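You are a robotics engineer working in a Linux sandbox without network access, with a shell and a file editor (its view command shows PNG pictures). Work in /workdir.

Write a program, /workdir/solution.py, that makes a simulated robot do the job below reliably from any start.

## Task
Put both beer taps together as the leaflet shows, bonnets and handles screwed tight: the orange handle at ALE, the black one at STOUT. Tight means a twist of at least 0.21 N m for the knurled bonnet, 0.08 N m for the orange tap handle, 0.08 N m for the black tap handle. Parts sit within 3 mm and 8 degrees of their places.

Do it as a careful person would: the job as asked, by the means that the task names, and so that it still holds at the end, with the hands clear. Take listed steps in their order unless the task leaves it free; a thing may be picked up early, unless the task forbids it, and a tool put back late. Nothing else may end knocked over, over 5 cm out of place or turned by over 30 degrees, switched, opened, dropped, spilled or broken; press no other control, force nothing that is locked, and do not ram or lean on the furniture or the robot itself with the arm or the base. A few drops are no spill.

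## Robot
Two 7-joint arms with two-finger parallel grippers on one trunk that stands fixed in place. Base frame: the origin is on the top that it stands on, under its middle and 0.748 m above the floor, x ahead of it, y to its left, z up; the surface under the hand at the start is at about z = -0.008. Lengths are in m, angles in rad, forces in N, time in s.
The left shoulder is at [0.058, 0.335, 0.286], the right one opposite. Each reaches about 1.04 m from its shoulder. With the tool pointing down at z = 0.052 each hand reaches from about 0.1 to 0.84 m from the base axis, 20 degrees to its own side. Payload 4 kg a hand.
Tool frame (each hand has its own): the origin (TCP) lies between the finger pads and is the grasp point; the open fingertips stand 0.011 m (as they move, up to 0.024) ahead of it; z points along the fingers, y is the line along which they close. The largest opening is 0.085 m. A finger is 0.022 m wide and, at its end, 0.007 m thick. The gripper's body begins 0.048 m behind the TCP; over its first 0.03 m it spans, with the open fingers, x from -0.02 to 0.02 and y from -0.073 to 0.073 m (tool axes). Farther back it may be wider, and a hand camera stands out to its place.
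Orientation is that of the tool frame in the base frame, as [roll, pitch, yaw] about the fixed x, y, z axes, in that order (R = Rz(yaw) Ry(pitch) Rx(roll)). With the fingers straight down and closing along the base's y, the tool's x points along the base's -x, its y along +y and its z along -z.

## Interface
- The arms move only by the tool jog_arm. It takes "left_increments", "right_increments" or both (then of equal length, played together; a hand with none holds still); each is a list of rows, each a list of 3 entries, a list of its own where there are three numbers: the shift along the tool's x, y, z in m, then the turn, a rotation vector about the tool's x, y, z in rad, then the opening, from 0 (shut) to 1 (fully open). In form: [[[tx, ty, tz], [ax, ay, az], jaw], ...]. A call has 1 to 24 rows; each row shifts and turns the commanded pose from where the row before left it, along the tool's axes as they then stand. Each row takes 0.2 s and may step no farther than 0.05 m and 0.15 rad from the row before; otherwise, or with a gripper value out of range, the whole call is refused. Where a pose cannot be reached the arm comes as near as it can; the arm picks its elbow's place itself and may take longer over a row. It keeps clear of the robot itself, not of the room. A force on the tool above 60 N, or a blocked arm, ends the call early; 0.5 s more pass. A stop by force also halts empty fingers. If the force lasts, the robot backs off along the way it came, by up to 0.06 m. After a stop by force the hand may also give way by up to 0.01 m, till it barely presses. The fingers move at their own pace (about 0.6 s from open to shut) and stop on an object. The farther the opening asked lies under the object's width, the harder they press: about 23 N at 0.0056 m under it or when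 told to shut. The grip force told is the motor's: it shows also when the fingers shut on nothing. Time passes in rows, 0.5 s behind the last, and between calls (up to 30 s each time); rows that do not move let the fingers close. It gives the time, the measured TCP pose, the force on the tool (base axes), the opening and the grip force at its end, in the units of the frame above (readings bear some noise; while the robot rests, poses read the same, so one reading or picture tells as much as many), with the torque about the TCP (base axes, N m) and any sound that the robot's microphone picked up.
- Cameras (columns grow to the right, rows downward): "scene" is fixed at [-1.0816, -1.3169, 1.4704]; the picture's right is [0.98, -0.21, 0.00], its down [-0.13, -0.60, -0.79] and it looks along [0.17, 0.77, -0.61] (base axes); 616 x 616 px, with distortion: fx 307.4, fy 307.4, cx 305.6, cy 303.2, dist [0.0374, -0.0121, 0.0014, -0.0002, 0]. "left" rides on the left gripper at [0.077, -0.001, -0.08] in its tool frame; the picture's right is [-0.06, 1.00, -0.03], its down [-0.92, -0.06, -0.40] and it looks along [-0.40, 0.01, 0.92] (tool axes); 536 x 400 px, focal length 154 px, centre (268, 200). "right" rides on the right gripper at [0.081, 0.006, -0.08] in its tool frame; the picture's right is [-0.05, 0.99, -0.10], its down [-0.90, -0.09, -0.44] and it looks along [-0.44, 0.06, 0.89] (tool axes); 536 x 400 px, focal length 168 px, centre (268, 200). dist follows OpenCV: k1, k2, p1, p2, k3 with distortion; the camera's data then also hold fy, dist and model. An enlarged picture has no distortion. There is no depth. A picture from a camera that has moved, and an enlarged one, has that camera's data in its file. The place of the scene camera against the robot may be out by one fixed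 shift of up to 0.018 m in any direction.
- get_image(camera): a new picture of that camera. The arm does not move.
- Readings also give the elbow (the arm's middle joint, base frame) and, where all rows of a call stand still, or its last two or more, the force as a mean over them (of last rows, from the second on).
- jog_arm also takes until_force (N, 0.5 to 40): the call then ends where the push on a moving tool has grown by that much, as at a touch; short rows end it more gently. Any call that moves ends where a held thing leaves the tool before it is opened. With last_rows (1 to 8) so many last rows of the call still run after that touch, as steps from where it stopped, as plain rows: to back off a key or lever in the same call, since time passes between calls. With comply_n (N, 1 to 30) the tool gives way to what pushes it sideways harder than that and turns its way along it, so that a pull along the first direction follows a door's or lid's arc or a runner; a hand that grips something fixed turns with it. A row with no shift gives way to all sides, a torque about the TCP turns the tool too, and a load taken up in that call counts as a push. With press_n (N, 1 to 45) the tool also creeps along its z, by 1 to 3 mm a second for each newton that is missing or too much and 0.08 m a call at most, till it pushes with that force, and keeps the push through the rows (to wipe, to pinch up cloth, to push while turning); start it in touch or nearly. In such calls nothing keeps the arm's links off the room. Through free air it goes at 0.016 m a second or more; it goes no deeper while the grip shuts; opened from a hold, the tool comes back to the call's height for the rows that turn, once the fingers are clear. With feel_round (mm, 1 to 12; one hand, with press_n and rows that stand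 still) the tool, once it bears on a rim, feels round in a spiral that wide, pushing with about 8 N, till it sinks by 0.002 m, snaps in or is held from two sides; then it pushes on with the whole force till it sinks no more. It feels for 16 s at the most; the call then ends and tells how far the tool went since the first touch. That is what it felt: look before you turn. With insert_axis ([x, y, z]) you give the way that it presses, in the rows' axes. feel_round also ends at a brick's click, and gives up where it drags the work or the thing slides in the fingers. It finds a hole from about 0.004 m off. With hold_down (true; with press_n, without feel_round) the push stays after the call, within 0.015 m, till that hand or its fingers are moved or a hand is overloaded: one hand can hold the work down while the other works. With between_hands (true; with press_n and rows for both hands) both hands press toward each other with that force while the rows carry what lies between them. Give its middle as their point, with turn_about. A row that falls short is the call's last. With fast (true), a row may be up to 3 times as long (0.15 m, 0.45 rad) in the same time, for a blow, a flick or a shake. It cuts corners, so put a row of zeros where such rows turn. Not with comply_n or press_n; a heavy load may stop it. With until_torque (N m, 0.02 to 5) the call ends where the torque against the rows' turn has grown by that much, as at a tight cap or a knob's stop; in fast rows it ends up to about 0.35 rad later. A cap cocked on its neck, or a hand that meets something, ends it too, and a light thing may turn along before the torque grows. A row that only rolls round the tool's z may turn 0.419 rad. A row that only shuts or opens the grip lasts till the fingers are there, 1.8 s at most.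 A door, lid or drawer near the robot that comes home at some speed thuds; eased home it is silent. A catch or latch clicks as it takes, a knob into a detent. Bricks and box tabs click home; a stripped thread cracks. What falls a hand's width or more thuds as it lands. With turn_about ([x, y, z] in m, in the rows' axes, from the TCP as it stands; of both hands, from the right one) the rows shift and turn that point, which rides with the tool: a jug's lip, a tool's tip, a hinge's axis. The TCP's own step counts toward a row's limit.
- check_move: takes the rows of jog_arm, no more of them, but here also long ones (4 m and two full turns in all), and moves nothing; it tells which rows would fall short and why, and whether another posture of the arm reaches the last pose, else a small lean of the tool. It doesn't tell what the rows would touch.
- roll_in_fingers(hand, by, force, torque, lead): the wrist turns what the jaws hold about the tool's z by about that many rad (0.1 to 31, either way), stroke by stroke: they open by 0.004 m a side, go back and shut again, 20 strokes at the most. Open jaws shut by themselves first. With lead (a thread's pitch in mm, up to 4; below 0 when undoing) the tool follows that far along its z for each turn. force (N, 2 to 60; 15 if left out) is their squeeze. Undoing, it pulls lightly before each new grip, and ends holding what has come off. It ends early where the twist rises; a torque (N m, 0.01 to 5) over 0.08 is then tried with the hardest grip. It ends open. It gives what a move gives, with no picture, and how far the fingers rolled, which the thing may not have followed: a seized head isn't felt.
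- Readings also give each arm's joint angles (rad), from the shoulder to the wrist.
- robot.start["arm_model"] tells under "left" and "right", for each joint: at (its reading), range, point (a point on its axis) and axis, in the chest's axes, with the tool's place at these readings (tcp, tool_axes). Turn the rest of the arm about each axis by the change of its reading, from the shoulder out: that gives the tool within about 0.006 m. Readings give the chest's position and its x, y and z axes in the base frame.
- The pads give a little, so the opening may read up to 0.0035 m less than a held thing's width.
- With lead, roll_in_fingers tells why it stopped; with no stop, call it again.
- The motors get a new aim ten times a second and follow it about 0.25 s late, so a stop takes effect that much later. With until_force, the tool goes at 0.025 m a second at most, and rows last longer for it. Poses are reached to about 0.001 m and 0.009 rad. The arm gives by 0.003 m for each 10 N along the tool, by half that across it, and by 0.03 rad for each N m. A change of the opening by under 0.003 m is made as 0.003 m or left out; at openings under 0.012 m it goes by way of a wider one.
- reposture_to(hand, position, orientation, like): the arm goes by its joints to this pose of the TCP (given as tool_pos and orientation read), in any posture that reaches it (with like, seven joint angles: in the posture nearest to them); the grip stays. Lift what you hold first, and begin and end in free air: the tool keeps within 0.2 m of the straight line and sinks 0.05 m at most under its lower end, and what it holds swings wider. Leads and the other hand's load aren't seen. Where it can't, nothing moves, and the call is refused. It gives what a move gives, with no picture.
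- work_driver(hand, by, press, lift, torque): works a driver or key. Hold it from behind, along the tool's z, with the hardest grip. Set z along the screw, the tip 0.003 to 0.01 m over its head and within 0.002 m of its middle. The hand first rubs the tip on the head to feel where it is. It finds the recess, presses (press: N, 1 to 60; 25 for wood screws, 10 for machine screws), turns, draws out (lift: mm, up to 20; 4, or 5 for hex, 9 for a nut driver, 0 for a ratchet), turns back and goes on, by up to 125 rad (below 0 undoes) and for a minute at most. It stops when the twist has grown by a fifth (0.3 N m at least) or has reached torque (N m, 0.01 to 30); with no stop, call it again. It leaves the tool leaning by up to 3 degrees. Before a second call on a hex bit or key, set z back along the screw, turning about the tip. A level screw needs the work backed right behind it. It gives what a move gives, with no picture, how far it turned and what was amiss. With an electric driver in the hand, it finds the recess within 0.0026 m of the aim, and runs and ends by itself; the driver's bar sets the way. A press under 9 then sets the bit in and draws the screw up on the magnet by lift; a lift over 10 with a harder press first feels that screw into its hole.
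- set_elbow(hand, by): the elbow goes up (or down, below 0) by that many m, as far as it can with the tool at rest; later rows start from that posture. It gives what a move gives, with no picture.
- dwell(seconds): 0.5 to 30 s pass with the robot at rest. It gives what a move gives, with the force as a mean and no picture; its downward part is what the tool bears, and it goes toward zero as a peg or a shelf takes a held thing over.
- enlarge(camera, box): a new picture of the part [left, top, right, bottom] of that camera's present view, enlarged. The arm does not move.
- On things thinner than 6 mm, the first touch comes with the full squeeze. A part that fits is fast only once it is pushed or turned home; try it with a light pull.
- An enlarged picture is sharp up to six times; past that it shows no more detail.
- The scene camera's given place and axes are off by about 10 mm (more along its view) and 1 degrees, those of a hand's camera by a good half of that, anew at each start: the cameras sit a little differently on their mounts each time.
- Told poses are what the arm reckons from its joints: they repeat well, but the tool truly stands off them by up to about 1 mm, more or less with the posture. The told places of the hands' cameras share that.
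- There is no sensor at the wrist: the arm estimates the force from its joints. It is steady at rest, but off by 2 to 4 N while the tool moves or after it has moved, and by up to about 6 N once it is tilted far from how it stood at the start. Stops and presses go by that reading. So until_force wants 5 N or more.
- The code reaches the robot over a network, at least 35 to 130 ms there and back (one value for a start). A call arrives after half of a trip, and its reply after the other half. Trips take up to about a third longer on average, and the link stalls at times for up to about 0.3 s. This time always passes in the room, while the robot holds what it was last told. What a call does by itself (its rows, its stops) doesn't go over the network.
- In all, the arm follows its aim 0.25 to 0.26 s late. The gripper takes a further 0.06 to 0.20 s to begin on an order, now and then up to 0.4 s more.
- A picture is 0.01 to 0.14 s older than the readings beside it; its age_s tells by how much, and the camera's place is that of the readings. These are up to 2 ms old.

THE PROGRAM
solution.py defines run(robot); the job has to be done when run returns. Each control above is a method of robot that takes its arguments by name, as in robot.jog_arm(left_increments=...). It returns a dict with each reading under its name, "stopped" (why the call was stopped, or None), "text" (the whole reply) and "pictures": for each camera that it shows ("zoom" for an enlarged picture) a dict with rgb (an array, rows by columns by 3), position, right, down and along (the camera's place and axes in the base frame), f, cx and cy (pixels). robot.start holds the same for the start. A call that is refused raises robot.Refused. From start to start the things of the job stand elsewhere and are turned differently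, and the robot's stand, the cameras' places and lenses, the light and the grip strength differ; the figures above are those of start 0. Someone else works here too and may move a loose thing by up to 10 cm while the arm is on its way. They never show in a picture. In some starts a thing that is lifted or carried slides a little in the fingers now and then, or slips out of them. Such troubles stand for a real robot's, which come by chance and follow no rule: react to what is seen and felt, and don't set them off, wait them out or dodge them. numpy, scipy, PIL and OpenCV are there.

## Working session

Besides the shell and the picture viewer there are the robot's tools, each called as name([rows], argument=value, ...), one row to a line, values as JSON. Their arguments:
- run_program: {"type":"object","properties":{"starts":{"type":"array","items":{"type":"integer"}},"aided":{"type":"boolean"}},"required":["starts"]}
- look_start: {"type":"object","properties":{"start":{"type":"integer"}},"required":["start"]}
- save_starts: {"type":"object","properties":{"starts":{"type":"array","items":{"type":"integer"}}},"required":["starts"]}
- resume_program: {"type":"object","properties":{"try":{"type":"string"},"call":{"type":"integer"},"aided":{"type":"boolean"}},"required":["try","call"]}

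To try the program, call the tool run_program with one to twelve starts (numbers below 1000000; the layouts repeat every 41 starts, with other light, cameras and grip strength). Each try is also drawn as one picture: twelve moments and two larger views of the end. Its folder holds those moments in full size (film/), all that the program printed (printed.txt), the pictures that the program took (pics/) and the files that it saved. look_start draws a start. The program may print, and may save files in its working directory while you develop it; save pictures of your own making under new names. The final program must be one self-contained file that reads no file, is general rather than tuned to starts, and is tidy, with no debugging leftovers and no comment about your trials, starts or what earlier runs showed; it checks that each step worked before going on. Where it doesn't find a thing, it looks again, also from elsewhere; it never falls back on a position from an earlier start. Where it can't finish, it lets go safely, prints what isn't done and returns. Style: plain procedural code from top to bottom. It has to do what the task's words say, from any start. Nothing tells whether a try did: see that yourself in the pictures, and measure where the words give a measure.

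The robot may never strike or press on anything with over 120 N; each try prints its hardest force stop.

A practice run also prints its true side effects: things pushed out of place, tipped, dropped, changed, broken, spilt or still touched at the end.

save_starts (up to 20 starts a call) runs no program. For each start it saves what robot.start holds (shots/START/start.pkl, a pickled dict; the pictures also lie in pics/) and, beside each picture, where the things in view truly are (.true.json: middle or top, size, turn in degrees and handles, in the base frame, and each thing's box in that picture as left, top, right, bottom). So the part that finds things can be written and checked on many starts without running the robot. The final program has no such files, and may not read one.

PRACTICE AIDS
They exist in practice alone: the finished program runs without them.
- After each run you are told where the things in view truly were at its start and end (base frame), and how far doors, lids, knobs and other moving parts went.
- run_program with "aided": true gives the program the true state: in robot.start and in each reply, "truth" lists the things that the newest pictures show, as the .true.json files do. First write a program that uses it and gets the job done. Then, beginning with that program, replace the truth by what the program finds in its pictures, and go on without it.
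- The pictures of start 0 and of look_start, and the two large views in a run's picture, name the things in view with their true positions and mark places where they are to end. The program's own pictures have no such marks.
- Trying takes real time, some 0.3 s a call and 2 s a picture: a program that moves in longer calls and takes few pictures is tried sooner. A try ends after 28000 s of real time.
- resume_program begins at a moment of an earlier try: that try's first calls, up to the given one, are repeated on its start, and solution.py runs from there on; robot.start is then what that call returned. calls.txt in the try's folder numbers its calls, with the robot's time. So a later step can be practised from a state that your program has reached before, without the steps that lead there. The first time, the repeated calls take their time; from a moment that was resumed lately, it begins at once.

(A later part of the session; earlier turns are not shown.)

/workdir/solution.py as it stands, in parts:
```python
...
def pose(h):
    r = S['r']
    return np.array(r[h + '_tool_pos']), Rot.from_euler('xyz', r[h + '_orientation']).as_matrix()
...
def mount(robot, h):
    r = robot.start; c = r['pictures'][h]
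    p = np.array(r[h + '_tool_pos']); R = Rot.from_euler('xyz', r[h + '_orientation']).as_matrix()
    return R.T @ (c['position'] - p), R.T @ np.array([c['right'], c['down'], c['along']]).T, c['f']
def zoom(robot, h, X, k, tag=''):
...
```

View /workdir/v.png

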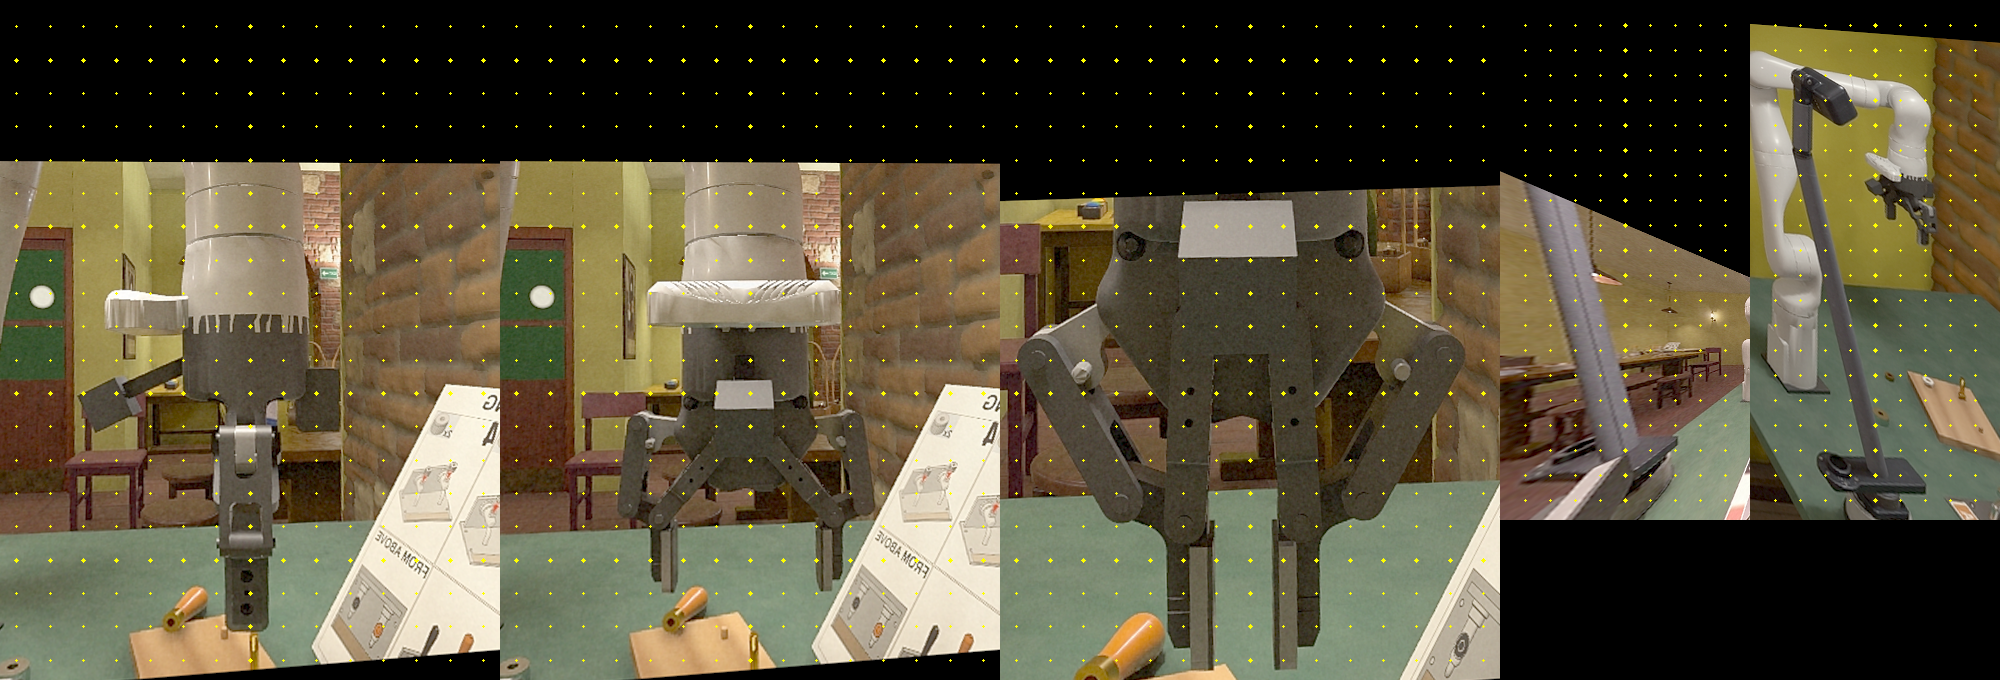

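```bash
cd /workdir
cat > src/a_head.py <<'E'
"""Puts two beer taps together: levers, washers, bonnets, collars, then handles.

Things are found by fitting their outlines to the edges in the hand cameras'
pictures. Lengths are in m unless a table says mm; a pose is (position, axes).
"""
from types import SimpleNamespace as Record

import cv2
import numpy as np
from scipy.spatial.transform import Rotation

MM = 0.001
X, Y, Z = np.eye(3)
HANDS = ("left", "right")
SIDE = {"left": 1, "right": -1}
OTHER = {"left": "right", "right": "left"}
DOWN = np.diag([-1.0, 1.0, -1.0])
WIDEST = 0.085


# ---------------------------------------------------------------- geometry

def unit(v):
    return v / np.maximum(np.linalg.norm(v, axis=-1, keepdims=True), 1e-12)


def length(v):
    return np.linalg.norm(v, axis=-1)


def turn(vector):
    return Rotation.from_rotvec(vector).as_matrix()


def turn_between(axes, other):
    """The rotation vector, in the first axes, that leads to the other axes."""
    return Rotation.from_matrix(axes.T @ other).as_rotvec()


def angle(a, b):
    return np.arctan2(length(np.cross(a, b)), np.sum(a * b, axis=-1))


def angle_about(axis, a, b):
    return np.arctan2(np.sum(np.cross(a, b) * axis, axis=-1), np.sum(a * b, axis=-1))


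def swing(a, b):
    """The shortest rotation from one direction to another."""
    axis = np.cross(a, b)
    if length(axis) < 1e-9:
        axis = np.cross(a, X if abs(a[0]) < 0.9 else Y)
    return turn(unit(axis) * angle(a, b))


def compose(a, b):
    return a[0] + a[1] @ b[0], a[1] @ b[1]


def invert(a):
    return -a[1].T @ a[0], a[1].T


def shifted(pose, by):
    return pose[0] + by, pose[1]


def box(pose, low, high, size=MM):
    """A solid is (middle, axes, half sizes, whether it is a cylinder)."""
    low, high = np.array(low) * size, np.array(high) * size
    return pose[0] + pose[1] @ (low + high) / 2, pose[1], np.abs(high - low) / 2, False


def rod(pose, start, end, radius, size=MM):
    a, b = (pose[0] + pose[1] @ np.array(p) * size for p in (start, end))
    half = np.array([radius * size, radius * size, length(b - a) / 2])
    return (a + b) / 2, swing(Z, unit(b - a)), half, True


def distance(solids, points):
    """Signed distance from each point to the nearest solid, up to 0.05 m."""
    flat = points.reshape(-1, 3).astype(np.float32)
    best = np.full(len(flat), 0.05, np.float32)
    for middle, axes, half, is_round in solids:
        extent = np.abs(axes) @ half + 0.05
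        near = np.flatnonzero(np.abs(flat[:, 1] - middle[1]) < extent[1])
        for k in (0, 2):
            near = near[np.abs(flat[near, k] - middle[k]) < extent[k]]
        local = np.abs((flat[near] - middle) @ axes)
        out = local - half
        if is_round:
            out[:, 0] = np.hypot(local[:, 0], local[:, 1]) - half[0]
            out[:, 1] = -1
        found = length(np.maximum(out, 0)) + np.minimum(out.max(axis=1), 0)
        best[near] = np.minimum(best[near], found)
    return best.reshape(points.shape[:-1])


def hidden(solids, eye, points):
    """For each point, whether a solid lies between it and the eye."""
    if not solids:
        return np.zeros(len(points), bool)
    middle, axes, half, is_round = (np.array(column) for column in zip(*solids))
    start = np.einsum("si,sij->sj", eye - middle, axes)[:, None]
    ray = (points - eye) @ axes + 1e-12
    a, b = (-half[:, None] - start) / ray, (half[:, None] - start) / ray
    enter, leave = np.minimum(a, b).max(axis=2), np.maximum(a, b).min(axis=2)
    square = np.sum(ray[..., :2] ** 2, axis=2)
    nearest = -np.sum(ray[..., :2] * start[..., :2], axis=2) / square
    chord = nearest ** 2 - (np.sum(start[..., :2] ** 2, axis=2) - half[:, :1] ** 2) / square
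    chord = np.where(is_round[:, None], np.sqrt(np.maximum(chord, 0)), np.inf)
    enter, leave = np.maximum(enter, nearest - chord), np.minimum(leave, nearest + chord)
    short_of = 1 - 3 * MM / length(points - eye)
    return np.any((enter > 0) & (enter < np.minimum(leave, short_of)), axis=0)


E
cat > src/d_vision.py <<'E'
# ---------------------------------------------------------------- fitting outlines

def make_view(picture, lens, blockers):
    """A picture, the tool pose it was taken from, and the solids in its way."""
    told = picture["position"], np.column_stack([picture[k] for k in ("right", "down", "along")])
    image = cv2.GaussianBlur(np.sqrt(picture["rgb"].astype(np.float32) + 8), (0, 0), 0.7)
    view = Record(rgb=picture["rgb"], f=picture["f"], lens=lens, blockers=blockers,
                  centre=np.array([picture["cx"], picture["cy"]]) - 0.5,
                  tool=compose(told, invert(lens.told)), image=image)
    view.grain = float(np.median(length(cv2.Sobel(image, -1, 1, 0, scale=0.125)))) + 0.01
    return view


def eye_of(view):
    return compose(view.tool, view.lens.pose)


def project(view, points):
    eye, axes = eye_of(view)
    local = (points - eye) @ axes
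    return local[..., :2] / np.maximum(local[..., 2:], MM) * view.f + view.centre


def in_picture(view, pixels, border=2):
    height, width = view.image.shape[:2]
    u, v = pixels[..., 0], pixels[..., 1]
    return (u > border) & (v > border) & (u < width - 1 - border) & (v < height - 1 - border)


def sample(image, pixels):
    pixels = np.clip(pixels, -1, 9999).astype(np.float32)
    return cv2.remap(image, pixels, None, cv2.INTER_LINEAR, borderMode=cv2.BORDER_REPLICATE)


def edges_near(view, thing, reach, solids):
    """Looks for edges across a thing's outline, up to reach m to each side of it."""
    eye = eye_of(view)[0]
    place, axes = thing.pose
    points, tangents = outline(thing.kind, axes.T @ (eye - place) / thing.size)
    points, tangents = place + points @ axes.T * thing.size, tangents @ axes.T
    pixels = project(view, points)
    seen = in_picture(view, pixels)
    if seen.sum() >= 8:
        seen[seen] = ~hidden(solids + view.blockers, eye, points[seen])
    if seen.sum() < 8:
        return None
    points, pixels = points[seen], pixels[seen]
    along = unit(project(view, points + 1e-5 * tangents[seen]) - pixels)
    across = along[:, ::-1] * [1, -1]
    span = int(np.clip(reach * view.f / length(place - eye), 2, 60)) + 2
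    steps = np.arange(-span, span + 0.25, 0.5)
    line = pixels[:, None] + steps[:, None] * across[:, None]
    before, on, after = (sample(view.image, line + k * along[:, None]) for k in (-1.5, 0, 1.5))
    profile = (before + on + after) / 3
    rise = length(profile[:, 2:] - profile[:, :-2])
    slant = length(after - before)[:, 2:-2] / 3
    left, peak, right = rise[:, :-2], rise[:, 1:-1], rise[:, 2:]
    strength = peak ** 2 / (peak ** 2 + 8 * slant ** 2 + (2 * view.grain) ** 2)
    strength *= (peak > left) & (peak >= right) & (peak > 0.35 * cv2.dilate(peak, np.ones((1, 13))))
    offset = steps[2:-2] + 0.25 * (right - left) / np.maximum(2 * peak - left - right, 1e-6)
    best = np.argsort(-strength, axis=1)[:, :5]
    return Record(view=view, points=points, pixels=pixels, across=across, share=seen.mean(),
                  offset=np.take_along_axis(offset, best, 1), seen=seen,
                  strength=np.take_along_axis(strength, best, 1),
                  zoom=view.f / length(place - eye))


def pull(edges, spread):
    """How far, in pixels, and how firmly the edges draw each outline point."""
    spread = max(spread * edges.zoom, 0.7)
    weight = edges.strength ** 2 * np.exp(-0.5 * np.minimum(edges.offset / spread, 30) ** 2)
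    offset = np.sum(weight * edges.offset, axis=1) / (weight.sum(axis=1) + 1e-9)
    return offset, weight.max(axis=1)


def pixel_slope(edges):
    """Pixels across the outline for each m that its points move."""
    eye, axes = eye_of(edges.view)
    local = (edges.points - eye) @ axes
    depth = local[:, 2:]
    lean = np.sum(edges.across * local[:, :2], axis=1, keepdims=True) / depth
    return np.hstack([edges.across, -lean]) * (edges.view.f / depth) @ axes.T


def fit(thing, views, reach, freedom, solids=(), lens=None):
    """Moves a thing's outline onto the edges in the views and gives the fitted copy.

    freedom tells how far its place (3), turn (3) and size (1) may be out, in base
    axes. A lens that is given has its place on the hand corrected as well.
    """
    thing = Record(**vars(thing))
    freedom = np.r_[freedom, [5 * MM] * 3 + [0.01] * 3 if lens else [0] * 6] + 1e-9
    total = np.zeros(13)
    spreads = [reach * 0.6 ** k for k in range(1, 12) if reach * 0.6 ** k > 0.15 * MM]
    for spread in spreads[:1] + spreads + [0.15 * MM] * 2:
        found = [edges_near(view, thing, 2.5 * spread, list(solids)) for view in views]
        found = [edges for edges in found if edges]
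        views = [edges.view for edges in found]
        normal, drive = np.diag(freedom ** -2), -total / freedom ** 2
        for edges in found:
            offset, weight = pull(edges, spread)
            slope, arm = pixel_slope(edges), edges.points - thing.pose[0]
            eye, axes = eye_of(edges.view)
            rows = np.column_stack([slope, np.cross(arm, slope), np.sum(arm * slope, axis=1),
                                    -slope @ axes, -np.cross(edges.points - eye, slope) @ axes])
            weight = weight / max(spread * edges.zoom, 0.7) ** 2
            normal += rows.T @ (rows * weight[:, None])
            drive += rows.T @ (weight * offset)
        step = np.linalg.solve(normal, drive)
        total += step
        thing.pose = thing.pose[0] + step[:3], turn(step[3:6]) @ thing.pose[1]
        thing.size *= 1 + step[6]
        if lens:
            lens.pose = compose(lens.pose, (step[7:10], turn(step[10:])))
    thing.seen = sum(edges.share for edges in found)
    thing.score = sum(np.sqrt(pull(edges, 0.25 * MM)[1]).mean() * edges.share
                      for edges in found) / (thing.seen + 0.1)
    return thing


E
cat > src/b_shapes.py <<'E'
def polygon(corners, step=3.0, inset=0.0):
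    """Points and tangents along the sides of a closed polygon."""
    corners = np.array(corners, float)
    points, tangents = [], []
    for a, b in zip(corners, np.roll(corners, -1, axis=0)):
        along = np.linspace(inset, length(b - a) - inset, max(int(length(b - a) / step), 2))
        points.append(a + along[:, None] * unit(b - a))
        tangents.append(np.tile(unit(b - a), (len(along), 1)))
    return np.vstack(points), np.vstack(tangents)


def rectangle(x0, x1, y0, y1, z, step=3.0):
    return polygon([(x0, y0, z), (x1, y0, z), (x1, y1, z), (x0, y1, z)], step, 4.0)


def circle(radius, middle, count=48):
    around = np.arange(count) * 2 * np.pi / count
    outward = np.cos(around)[:, None] * X + np.sin(around)[:, None] * Y
    return np.array(middle) + radius * outward, np.cross(Z, outward)


def joined(curves):
    return tuple(np.vstack(column) for column in zip(*curves))

LAB=[12.5,20.0,97.0]
def outline(kind, eye):
    if kind == 'label':
        a,b,c=LAB
        return joined([rectangle(-a, a, b, c, 0,2), rectangle(-a, a, -c, -b, 0,2)])
E
cat > dev/off.py <<'E'
import glob,pickle,time,sys,os,json
for f in sorted(glob.glob('/workdir/src/*.py')): exec(compile(open(f).read(),f,'exec'))
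np.set_printoptions(precision=4,suppress=True,linewidth=170)
def load(run):
    d=pickle.load(open(f'{run}/data.pkl','rb'))
    files=[f for f in sorted(glob.glob(f'{run}/pics/*.png')) if '/000_' not in f]
    assert len(files)==len(d['pics'])
    lens={};views=[]
    for f,c in zip(files,d['pics']):
        c['rgb']=cv2.imread(f)[...,::-1].copy();h=c['hand']
        if h not in lens:
            t=compose(invert((c['p'],c['R'])),(c['position'],np.column_stack([c[k] for k in('right','down','along')])))
            lens[h]=Record(told=t,pose=t)
        v=make_view(c,lens[h],[]);v.tag=c['tag'];v.hand=h;views.append(v)
    return d,lens,views
def draw(view,things,half=None,out=260,solids=[],dots=True):
    P=[]
    for t in things:
        e=edges_near(view,t,0.001,solids)
        if e: P.append(np.c_[e.pixels,pull(e,0.25*MM)[1]])
    if not P: return None
    P=np.vstack(P);c=(P[:,:2].min(0)+P[:,:2].max(0))/2
    half=half or np.ptp(P[:,:2],axis=0).max()*0.65+6
    k=out/2/half
    im=cv2.warpAffine(view.rgb[...,::-1],np.array([[k,0,out/2-k*c[0]],[0,k,out/2-k*c[1]]]),(out,out),flags=cv2.INTER_CUBIC)
    im=(255*(im/255.)**0.7).astype(np.uint8)
    if dots:
      for u,v,w in P:
        x,y=int(round(out/2+k*(u-c[0]))),int(round(out/2+k*(v-c[1])))
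        if 0<=x<out-1 and 0<=y<out-1: im[y:y+2,x:x+2]=(255,255,0) if w>0.25 else (255,0,255)
    return im
def mosaic(ims,cols,name='v.png'):
    ims=[i for i in ims if i is not None]
    while len(ims)%cols: ims.append(0*ims[0])
    cv2.imwrite('/workdir/'+name,np.vstack([np.hstack(ims[i:i+cols]) for i in range(0,len(ims),cols)]))
E
cat > dev/c1.py <<'E'
from off import *
d,lens,views=load('runs/007_start0')
L,a=d['label']
for h in HANDS:
    V=[v for v in views if v.hand==h and v.tag=='calib']
    t=Record(kind='label',pose=(L,turn(Z*a)),size=MM)
    t0=time.time()
    t=fit(t,V,0.012,[.01,.01,.01,0,0,.1,.05],lens=lens[h])
    t=fit(t,V,0.002,[.01,.01,.01,0,0,.1,.05],lens=lens[h])
    dl=compose(invert(lens[h].told),lens[h].pose)
    print(h,t.pose[0],turn_between(np.eye(3),t.pose[1]),t.size/MM,t.score,dl[0]/MM,turn_between(np.eye(3),dl[1]),time.time()-t0)
    for v in V:
        u=fit(t,[v],0.002,[.01,.01,0,0,0,.1,.05])
        print('  ',(u.pose[0]-t.pose[0])/MM,turn_between(t.pose[1],u.pose[1]),round(u.size/t.size,4),round(u.score,2))
mosaic([draw(v,[t],out=400) for v in V],4)
E
python3 dev/c1.py
```

```text
left [ 0.1906 -0.0524 -0.0009] [ 0.     -0.     -0.0769] 1.005106220020917 0.7941888133362556 [10.2818  4.7994 -6.543 ] [ 0.0122 -0.0047 -0.0083] 0.20719361305236816
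   [-0.0148 -0.0027 -0.    ] [0.     0.     0.0003] 0.9954 0.81
   [ 0.0105  0.0726 -0.    ] [0.     0.     0.0002] 0.9867 0.86
   [-0.0309  0.019  -0.    ] [0.     0.     0.0011] 0.9811 0.88
   [-0.0077 -0.0624 -0.    ] [-0.      0.     -0.0003] 0.9956 0.81
   [ 0.1057  0.3714 -0.    ] [0.     0.     0.0015] 0.9893 0.84
   [ 0.1974  0.2274 -0.    ] [ 0.     -0.      0.0032] 0.9786 0.83
   [ 0.042 -0.197  0.   ] [ 0.     -0.     -0.0018] 1.0096 0.76
right [ 0.1909 -0.0517 -0.0034] [ 0.     -0.     -0.0775] 1.0088392424144506 0.7778390935247441 [ 5.1465 -2.8087  6.7146] [-0.0025 -0.0095  0.0021] 0.19412612915039062
   [-0.0524 -0.356  -0.    ] [0.     0.     0.0005] 0.9922 0.67
   [-0.0069  0.0548  0.    ] [ 0.     -0.     -0.0012] 1.0017 0.75
   [ 0.0065 -0.0666 -0.    ] [0.     0.     0.0005] 0.9955 0.76
   [-0.1041 -0.5544 -0.    ] [-0.     -0.     -0.0011] 0.9991 0.74
   [ 0.0661 -0.6764 -0.    ] [-0.    -0.     0.001] 1.0 0.71
   [ 0.1093  0.0469 -0.    ] [0.     0.     0.0035] 0.9973 0.79
   [-0.0173 -0.0314 -0.    ] [ 0.      0.     -0.0012] 0.9898 0.83
```

View /workdir/v.png

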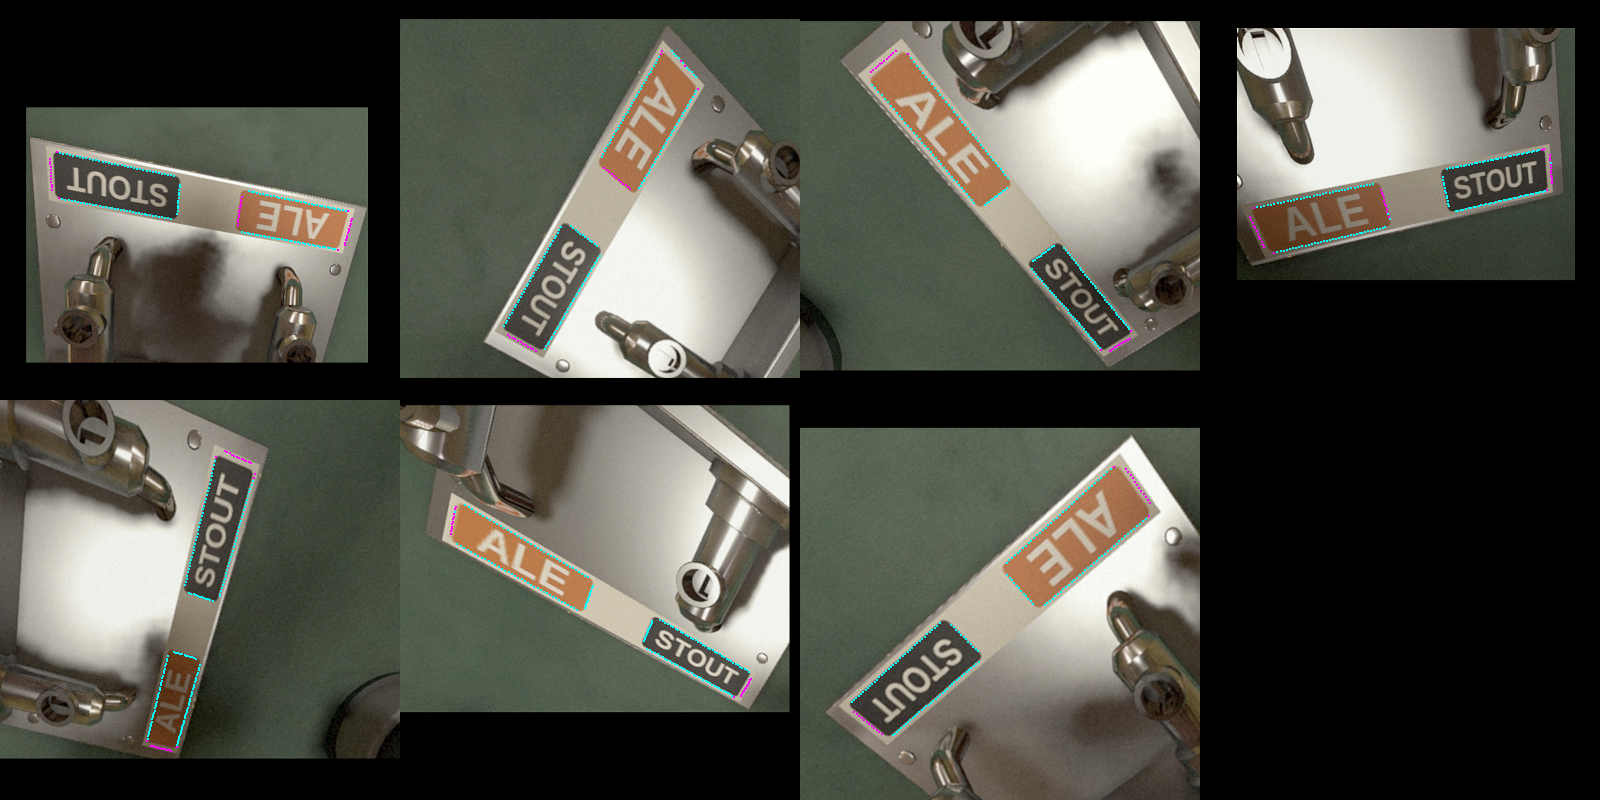

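```bash
cd /workdir && python3 - <<'E'
s=open('src/d_vision.py').read()
s=s[:s.index('def fit(')]
s=s.replace('''    offset = steps[2:-2]''','''    if thing.kind == "label":
        strength *= np.sum(profile[:, 3:-1] - profile[:, 1:-3], axis=2) < 0
    offset = steps[2:-2]''')
s+='''def fit(thing, views, reach, freedom, solids=()):
    """Moves a thing's outline onto the edges in the views and gives the fitted copy.

    freedom tells how far its place (3), turn (3) and size (1) may be out, in base
    axes. The copy's score tells what share of its outline lies on an edge.
    """
    thing = Record(**vars(thing))
    freedom = np.array(freedom) + 1e-9
    total = np.zeros(7)
    spreads = [reach * 0.6 ** k for k in range(1, 12) if reach * 0.6 ** k > 0.15 * MM]
    for spread in spreads[:1] + spreads + [0.15 * MM] * 2:
        found = [edges_near(view, thing, 2.5 * spread, list(solids)) for view in views]
        found = [edges for edges in found if edges]
        views = [edges.view for edges in found]
        normal, drive = np.diag(freedom ** -2), -total / freedom ** 2
        for edges in found:
            offset, weight = pull(edges, spread)
            slope, arm = pixel_slope(edges), edges.points - thing.pose[0]
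            rows = np.column_stack([slope, np.cross(arm, slope), np.sum(arm * slope, axis=1)])
            weight = weight / max(spread * edges.zoom, 0.7) ** 2
            normal += rows.T @ (rows * weight[:, None])
            drive += rows.T @ (weight * offset)
        step = np.linalg.solve(normal, drive)
        total += step
        thing.pose = thing.pose[0] + step[:3], turn(step[3:6]) @ thing.pose[1]
        thing.size *= 1 + step[6]
    thing.seen = sum(edges.share for edges in found)
    thing.score = sum(np.sqrt(pull(edges, 0.25 * MM)[1]).mean() * edges.share
                      for edges in found) / (thing.seen + 0.1)
    return thing


def calibrate(lens, sightings):
    """Corrects a camera's place on its hand from (view, label fitted in it) pairs.

    Gives the label as that hand sees it.
    """
    first = sightings[0][1]
    marks = np.array([(x, y, 0) for x in (-12, 12) for y in (-90, -20, 20, 90)])
    seen = [project(view, label.pose[0] + marks @ label.pose[1].T * label.size)
            for view, label in sightings]
    doubt = np.array([5 * MM] * 3 + [0.01] * 3 + [0.02] * 3 + [0.1, 0.05])

    def apply(unknown):
        change = unknown * doubt
        lens.pose = compose(lens.told, (change[:3], turn(change[3:6])))
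        heading = np.arctan2(first.pose[1][1, 0], first.pose[1][0, 0]) + change[9]
        return Record(kind="label", pose=(first.pose[0] + change[6:9], turn(heading * Z)),
                      size=first.size * (1 + change[10]))

    def misfit(unknown):
        label = apply(unknown)
        points = label.pose[0] + marks @ label.pose[1].T * label.size
        gaps = [(project(view, points) - pixels).ravel() / view.f / 0.002
                for (view, _), pixels in zip(sightings, seen)]
        return np.concatenate(gaps + [0.3 * unknown])

    best = least_squares(misfit, np.zeros(11), loss="soft_l1")
    best = least_squares(misfit, best.x, loss="cauchy")
    label = apply(best.x)
    label.misfit = np.percentile(np.abs(best.fun), 75)
    return label


'''
open('src/d_vision.py','w').write(s)
s=open('src/a_head.py').read()
s=s.replace('from scipy.spatial','from scipy.optimize import least_squares\nfrom scipy.spatial')
open('src/a_head.py','w').write(s)
E
cat > dev/c1.py <<'E'
from off import *
d,lens,views=load('runs/007_start0')
L,a=d['label']
LAB[:]=[12.4,20,95]
for h in HANDS:
  V=[v for v in views if v.hand==h and v.tag=='calib']
  t=Record(kind='label',pose=(L,turn(Z*a)),size=MM)
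  for it in range(3):
    S=[]
    for v in V:
        u=fit(t,[v],0.012 if it==0 else 0.003,[.01,.01,.01,0,0,.1,0])
        u=fit(u,[v],0.002,[.01,.01,.01,0.02,0.02,.1,0]);S.append((v,u))
    t=calibrate(lens[h],S)
    dl=compose(invert(lens[h].told),lens[h].pose)
    print(h,t.pose[0],turn_between(np.eye(3),t.pose[1])[2].round(4),(t.size/MM).round(4),t.misfit.round(2),dl[0]/MM,turn_between(np.eye(3),dl[1]),[round(float(u.score),2) for v,u in S])
  o=[]
  for v,u in S:
        e=edges_near(v,u,0.002,[]);off,w=pull(e,0.5*MM);m=off/length(pixel_slope(e)[:,:2])/MM
        q=(e.points-u.pose[0])@u.pose[1]/u.size
        o.append([np.median(m[k]) if k.any() else np.nan for k in (abs(abs(q[:,0])-LAB[0])<.01,abs(q[:,1]-LAB[1])<.01,abs(q[:,1]+LAB[1])<.01,abs(q[:,1]-LAB[2])<.01,abs(q[:,1]+LAB[2])<.01)])
        u=fit(t,[v],0.002,[.01,.01,0,0,0,.1,.05])
        print('  ',(u.pose[0]-t.pose[0])/MM,turn_between(t.pose[1],u.pose[1]),round(u.size/t.size,4),round(u.score,2))
  print(np.nanmean(o,0))
E
python3 dev/c1.py
```

```text
left [ 0.1906 -0.0524 -0.0027] -0.0766 1.0066 0.36 [ 5.8433  3.7291 -3.9288] [ 0.0123  0.01   -0.0028] [0.89, 0.89, 0.9, 0.88, 0.89, 0.88, 0.9]
left [ 0.1906 -0.0524 -0.0027] -0.0766 1.0066 0.35 [ 5.8231  3.7747 -3.913 ] [ 0.0124  0.0101 -0.0028] [0.88, 0.89, 0.9, 0.88, 0.89, 0.88, 0.9]
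left [ 0.1906 -0.0524 -0.0027] -0.0766 1.0066 0.35 [ 5.8318  3.7575 -3.9216] [ 0.0123  0.01   -0.0028] [0.88, 0.89, 0.9, 0.88, 0.89, 0.88, 0.9]
   [-0.0032 -0.1034  0.    ] [0.     0.     0.0009] 1.0006 0.88
   [0.0199 0.1242 0.    ] [ 0.      0.     -0.0008] 1.0004 0.89
   [-0.085  -0.1597 -0.    ] [-0.     -0.     -0.0008] 0.9996 0.89
   [-0.217  0.018 -0.   ] [ 0.      0.     -0.0004] 0.9993 0.87
   [ 0.1771  0.3065 -0.    ] [ 0.    -0.     0.001] 0.999 0.86
   [ 0.064   0.0074 -0.    ] [-0.     -0.     -0.0002] 1.0002 0.87
   [ 0.0389 -0.0288 -0.    ] [-0.      0.      0.0003] 0.9981 0.9
[-0.001  -0.0766 -0.0871 -0.0104 -0.0255]
right [ 0.1909 -0.0519 -0.0034] -0.0758 1.0067 0.21 [ 2.1943 -0.7111  5.6157] [0.0031 0.0017 0.0064] [0.85, 0.89, 0.88, 0.86, 0.88, 0.89, 0.88]
right [ 0.1909 -0.0519 -0.0034] -0.0758 1.0067 0.22 [ 2.1786 -0.6925  5.5974] [0.0031 0.0018 0.0064] [0.86, 0.89, 0.88, 0.86, 0.88, 0.89, 0.88]
right [ 0.1909 -0.0519 -0.0034] -0.0758 1.0067 0.21 [ 2.2041 -0.6953  5.6184] [0.0031 0.0017 0.0064] [0.86, 0.89, 0.88, 0.86, 0.88, 0.89, 0.88]
   [-0.028  -0.0071  0.    ] [ 0.     -0.      0.0003] 1.0002 0.86
   [-0.0548 -0.0369  0.    ] [-0.      0.     -0.0003] 1.0002 0.89
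   [-0.0305  0.1055  0.    ] [ 0.      0.     -0.0003] 1.0019 0.87
   [ 0.0923 -0.071   0.    ] [ 0.      0.     -0.0001] 1.0008 0.82
   [-0.0096  0.0809 -0.    ] [ 0.     -0.      0.0002] 0.9985 0.88
   [ 0.0096 -0.0309 -0.    ] [-0.      0.      0.0005] 0.999 0.89
   [ 0.0743 -0.0344  0.    ] [ 0.      0.     -0.0002] 1.0024 0.88
[-0.0195 -0.1212 -0.155   0.0151 -0.028 ]
```

```bash
cd /workdir && cat >> dev/off.py <<'E'
def calib_all(d,lens,views):
    L,a=d['label'];out={}
    for h in HANDS:
        V=[v for v in views if v.hand==h and v.tag=='calib']
        t=Record(kind='label',pose=(L,turn(Z*a)),size=MM)
        for it in range(2):
            S=[]
            for v in V:
                u=fit(t,[v],0.012 if it==0 else 0.003,[.01,.01,.01,0,0,.1,0])
                u=fit(u,[v],0.002,[.01,.01,.01,0.02,0.02,.1,0]);S.append((v,u))
            t=calibrate(lens[h],S)
        out[h]=t
    return out
def plane(v,o,ex,ey,x0,x1,y0,y1,res,grid=5):
    "picture of the plane o+x*ex+y*ey (mm), y up"
    xs=np.arange(x0,x1,res);ys=np.arange(y1,y0,-res)
    P=o+(xs[None,:,None]*ex+ys[:,None,None]*ey)*MM
    im=cv2.remap(v.rgb[...,::-1],project(v,P).astype(np.float32),None,cv2.INTER_CUBIC)
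    im=(255*(im/255.)**0.6).astype(np.uint8)
    if grid:
      for x in range(int(np.ceil(x0/grid))*grid,int(x1),grid):
        for y in range(int(np.ceil(y0/grid))*grid,int(y1),grid):
            p=(int(round((x-x0)/res)),int(round((y1-y)/res)))
            cv2.circle(im,p,1,(255,255,0),-1)
            if x-grid<x0 and y%(2*grid)==0: cv2.putText(im,str(y),p,0,.35,(255,255,0))
            if y-grid<y0 and x%(2*grid)==0: cv2.putText(im,str(x),p,0,.35,(255,255,0))
    return im
E
cat > dev/c2.py <<'E'
from off import *
import off
d,lens,views=load('runs/007_start0')
lab=calib_all(d,lens,views)['right']
extra=[make_view(c,lens['right'],[]) for c in pickle.load(open('runs/005_start0/pics.pkl','rb'))]
old=off.outline
off.outline=lambda k,e: joined([circle(r,(0,0,0)) for r in k]) if isinstance(k,tuple) else old(k,e)
V=[v for v in views if v.hand=='right' and v.tag=='calib']+extra
def circ(p,rs,V,reach=0.003,loc=False):
    best=None
    for dz in (-.004,0,.004):
      t=Record(kind=rs,pose=(np.array(p)+Z*dz,np.eye(3)),size=MM)
      t=fit(t,V,reach,[.01,.01,.01,0,0,0,0.0])
      if best is None or t.score>best.score: best=t
    t=best
    o=[]
    for r in rs:
        u=Record(kind=(r,),pose=t.pose,size=MM);u=fit(u,V,0.001,[.001,.001,.001,0,0,0,.2]);o.append((round(float(u.size/MM*r),2),round(float(u.pose[0][2]/MM),2),round(float(u.score),2)))
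    print(t.pose[0]/MM,compose(invert(lab.pose),t.pose)[0]/lab.size if loc else '',round(t.score,2),o)
    return t
if __name__=='__main__':
  A=lab.pose[1]
  for y in (57.5,-57.5):
    c=max((fit(Record(kind=(11,8),pose=(lab.pose[0]+A@[x,y,z]*MM,A),size=MM),V,0.002,[.01,.01,.01,0,0,0,0]) for x in (48,52,56) for z in (60,66,72,78)),key=lambda t:t.score)
    n=circ(c.pose[0],(11,8),V,0.001,True)
  w=circ([0.317,-0.271,0.023],(10,4.4),[extra[i] for i in (1,2,4,7)])
  c=circ([0.344,-0.057,0.002],(9,4.4),[extra[i] for i in (10,11)]+[v for v in views if v.hand=='right'][4:12],0.001)
  b=circ([0.151,-0.272,0.009],(13.5,5),[extra[8]]+[v for v in views if v.hand=='right'][:4],0.001)
  l=circ([0.374,-0.293,0.058],(3,),[extra[i] for i in (0,2,3,6)],0.001)
  ims=[]
  for i in (3,6):
    v=extra[i];ex=unit(np.cross(Z,eye_of(v)[0]-l.pose[0]))
    ims.append(plane(v,l.pose[0],ex,Z,-12,12,-64,6,0.1))
  ims.append(plane(extra[13],lab.pose[0]+A@[0,-.0579,0],A[:,0],Z,-30,160,-55,120,0.25,10))
  a=np.hstack(ims)
  ims=[plane(V[2],lab.pose[0],A[:,0],A[:,1],-30,160,-125,125,0.4,10),plane(extra[11],lab.pose[0],A[:,0],A[:,1],-30,170,-125,125,0.4,10)]
  v=extra[5];ax=turn(Z*np.radians(-4))@turn(X*np.radians(-88))@Z;o=np.array([0.503,-0.368,0.004]);ex=unit(np.cross(ax,eye_of(v)[0]-o))
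  ims.append(plane(v,o,ex,ax,-25,25,-62.5,62.5,0.2))
  b=np.hstack(ims)
  W=max(a.shape[1],b.shape[1])
  cv2.imwrite('v.png',np.vstack([cv2.copyMakeBorder(i,0,0,0,W-i.shape[1],0) for i in (a,b)]))
E
python3 dev/c2.py
```

```text
[247.9994   1.2135  62.9548] [53.5083 58.034  67.3129] 0.21 [(11.1, 62.97, 0.19), (8.07, 62.94, 0.23)]
[ 239.0112 -113.046    65.884 ] [ 53.241  -57.9833  70.2779] 0.21 [(11.01, 65.69, 0.22), (7.89, 65.38, 0.23)]
[ 316.7914 -271.0523   22.1913]  0.67 [(9.8, 22.25, 0.75), (4.34, 22.36, 0.73)]
[344.0516 -57.3347  -1.4156]  0.7 [(9.26, -1.47, 0.8), (3.98, -0.47, 0.75)]
[ 150.3436 -272.1457    9.4232]  0.49 [(14.2, 7.53, 0.65), (4.91, 7.42, 0.6)]
[ 373.1451 -292.8331   58.1447]  0.64 [(3.04, 58.0, 0.65)]
```

View /workdir/v.png

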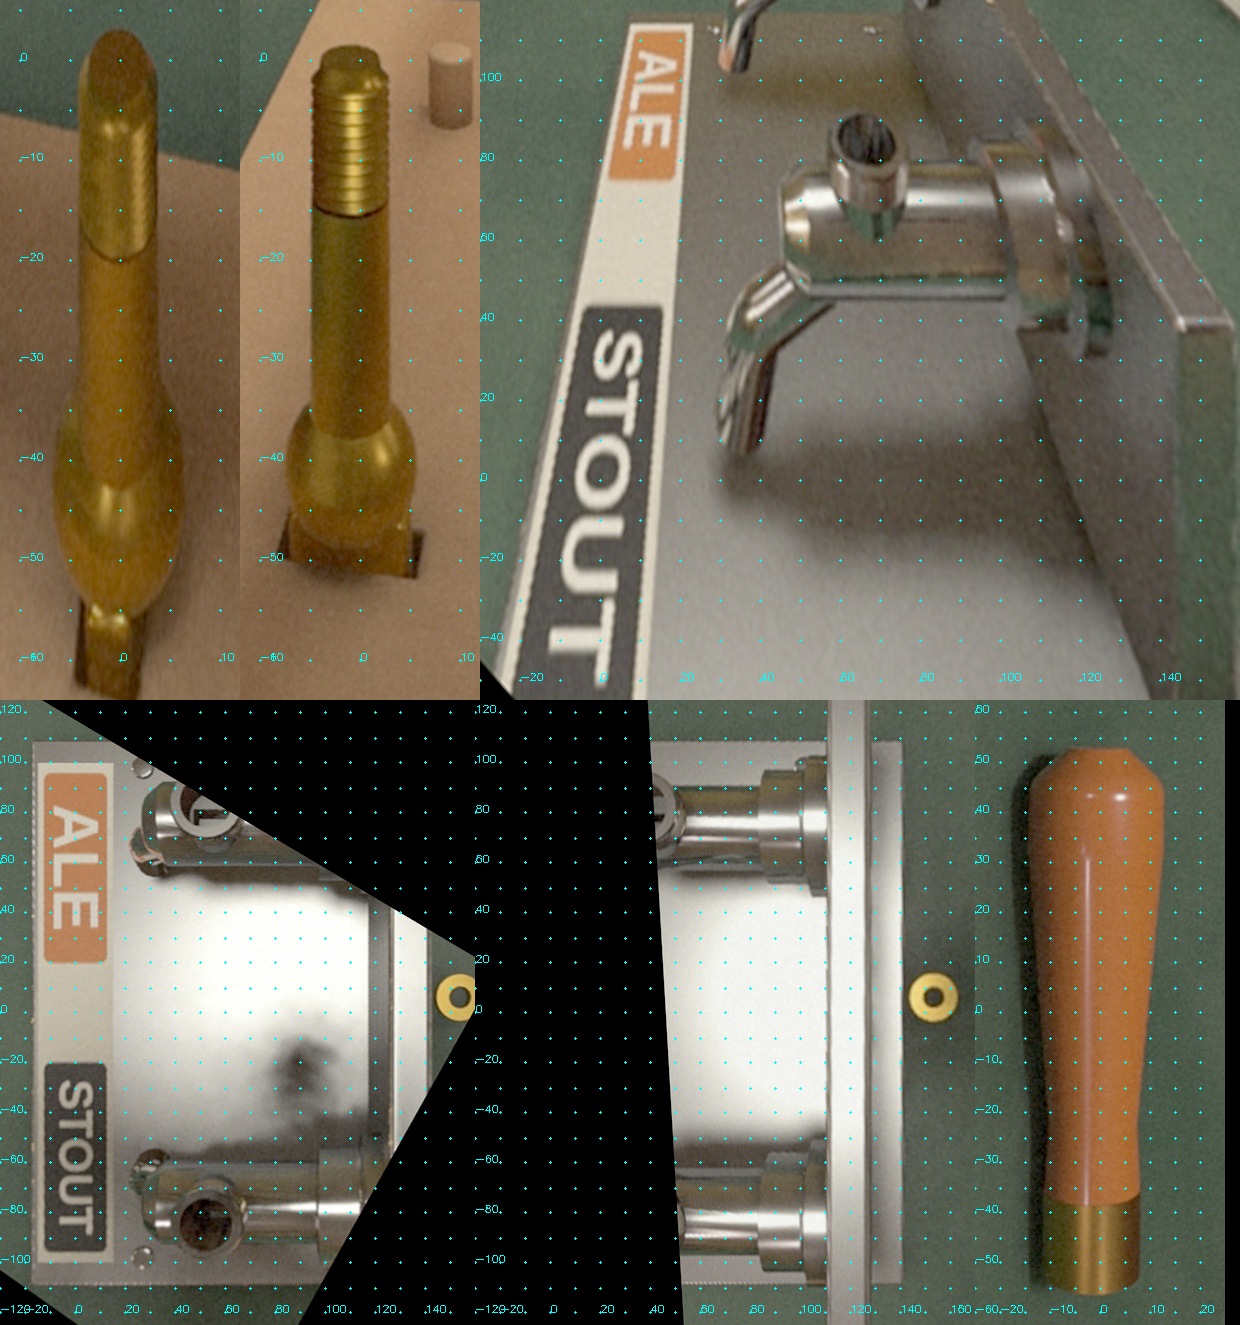

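```bash
cd /workdir && cat > dev/c3.py <<'E'
from c2 import *
A=lab.pose[1]
for y in (60,-60):
    c=max((fit(Record(kind=(10,7.2),pose=(lab.pose[0]+A@[x,y,z]*MM,A),size=MM),V,0.002,[.01,.01,.01,0,0,0,0]) for x in (62,65,68) for z in (78,82,86)),key=lambda t:t.score)
    n=circ(c.pose[0],(10,7.2),V,0.001,True)
o2=off.outline
off.outline=lambda k,e: rectangle(*k,0) if isinstance(k,list) else o2(k,e)
c=max((fit(Record(kind=[-w,w,-l,l],pose=(lab.pose[0]+A@[122,0,z]*MM,A),size=MM),V,0.002,[.01,.0,.01,0,0,0,0]) for w in (4,4.5,5,5.5) for l in (95,97.5,100) for z in (82,86,90,94,98)),key=lambda t:t.score)
print(c.kind,compose(invert(lab.pose),c.pose)[0]/MM,c.score);back=c
VV=[v for v in views if v.hand=='right']+extra
b=fit(Record(kind=[-84.5,84.5,-60,60],pose=(np.array([.335,-.331,.010]),turn(Z*np.radians(-102))),size=MM),VV,0.003,[.01,.01,.01,0,0,0.1,0.03])
print(b.pose[0],b.size,b.score,np.degrees(turn_between(np.eye(3),b.pose[1])))
for p in ([316.79,-271.05,22.19],[373.15,-292.83,58.14]): print(b.pose[1].T@(np.array(p)*MM-b.pose[0])/MM)
ims=[plane(extra[2],b.pose[0],b.pose[1][:,0],b.pose[1][:,1],-90,90,-65,65,0.325,10),plane(extra[9],n.pose[0],A[:,0],A[:,1],-20,20,-20,20,0.1,5),
plane(extra[12],n.pose[0],unit(np.cross(Z,eye_of(extra[12])[0]-n.pose[0])),Z,-20,20,-25,15,0.1,5)]
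w=np.array([316.79,-271.05,22.19])*MM
im2=[plane(extra[7],w,unit(np.cross(Z,eye_of(extra[7])[0]-w)),Z,-20,20,-25,15,0.1,5),plane(extra[8],np.array([.1503,-.2721,.0085]),X,Y,-20,20,-20,20,0.1,5),
plane(extra[13],lab.pose[0]+A@[0,-.060,0],A[:,0],Z,10,148.5,0,100,0.25,10)]
cv2.imwrite('v.png',np.vstack([np.hstack(ims),np.hstack(im2)]))
E
python3 dev/c3.py
```

```text
[262.4558   1.1909  79.9398] [68.1013 59.1251 84.506 ] 0.49 [(9.7, 79.64, 0.48), (7.04, 80.41, 0.6)]
[ 253.659  -115.012    81.5075] [ 68.1768 -58.839   86.093 ] 0.36 [(9.77, 80.8, 0.51), (7.14, 81.24, 0.58)]
[-4.5, 4.5, -100, 100] [122.6068   0.0463  88.0064] 0.6353922526145332
[ 0.3349 -0.3311  0.0097] 0.0010010872808072036 0.7421225858806741 [   0.       0.    -101.666]
[-55.1842 -29.9082  12.4671]
[-45.2504  29.6916  48.4171]
```

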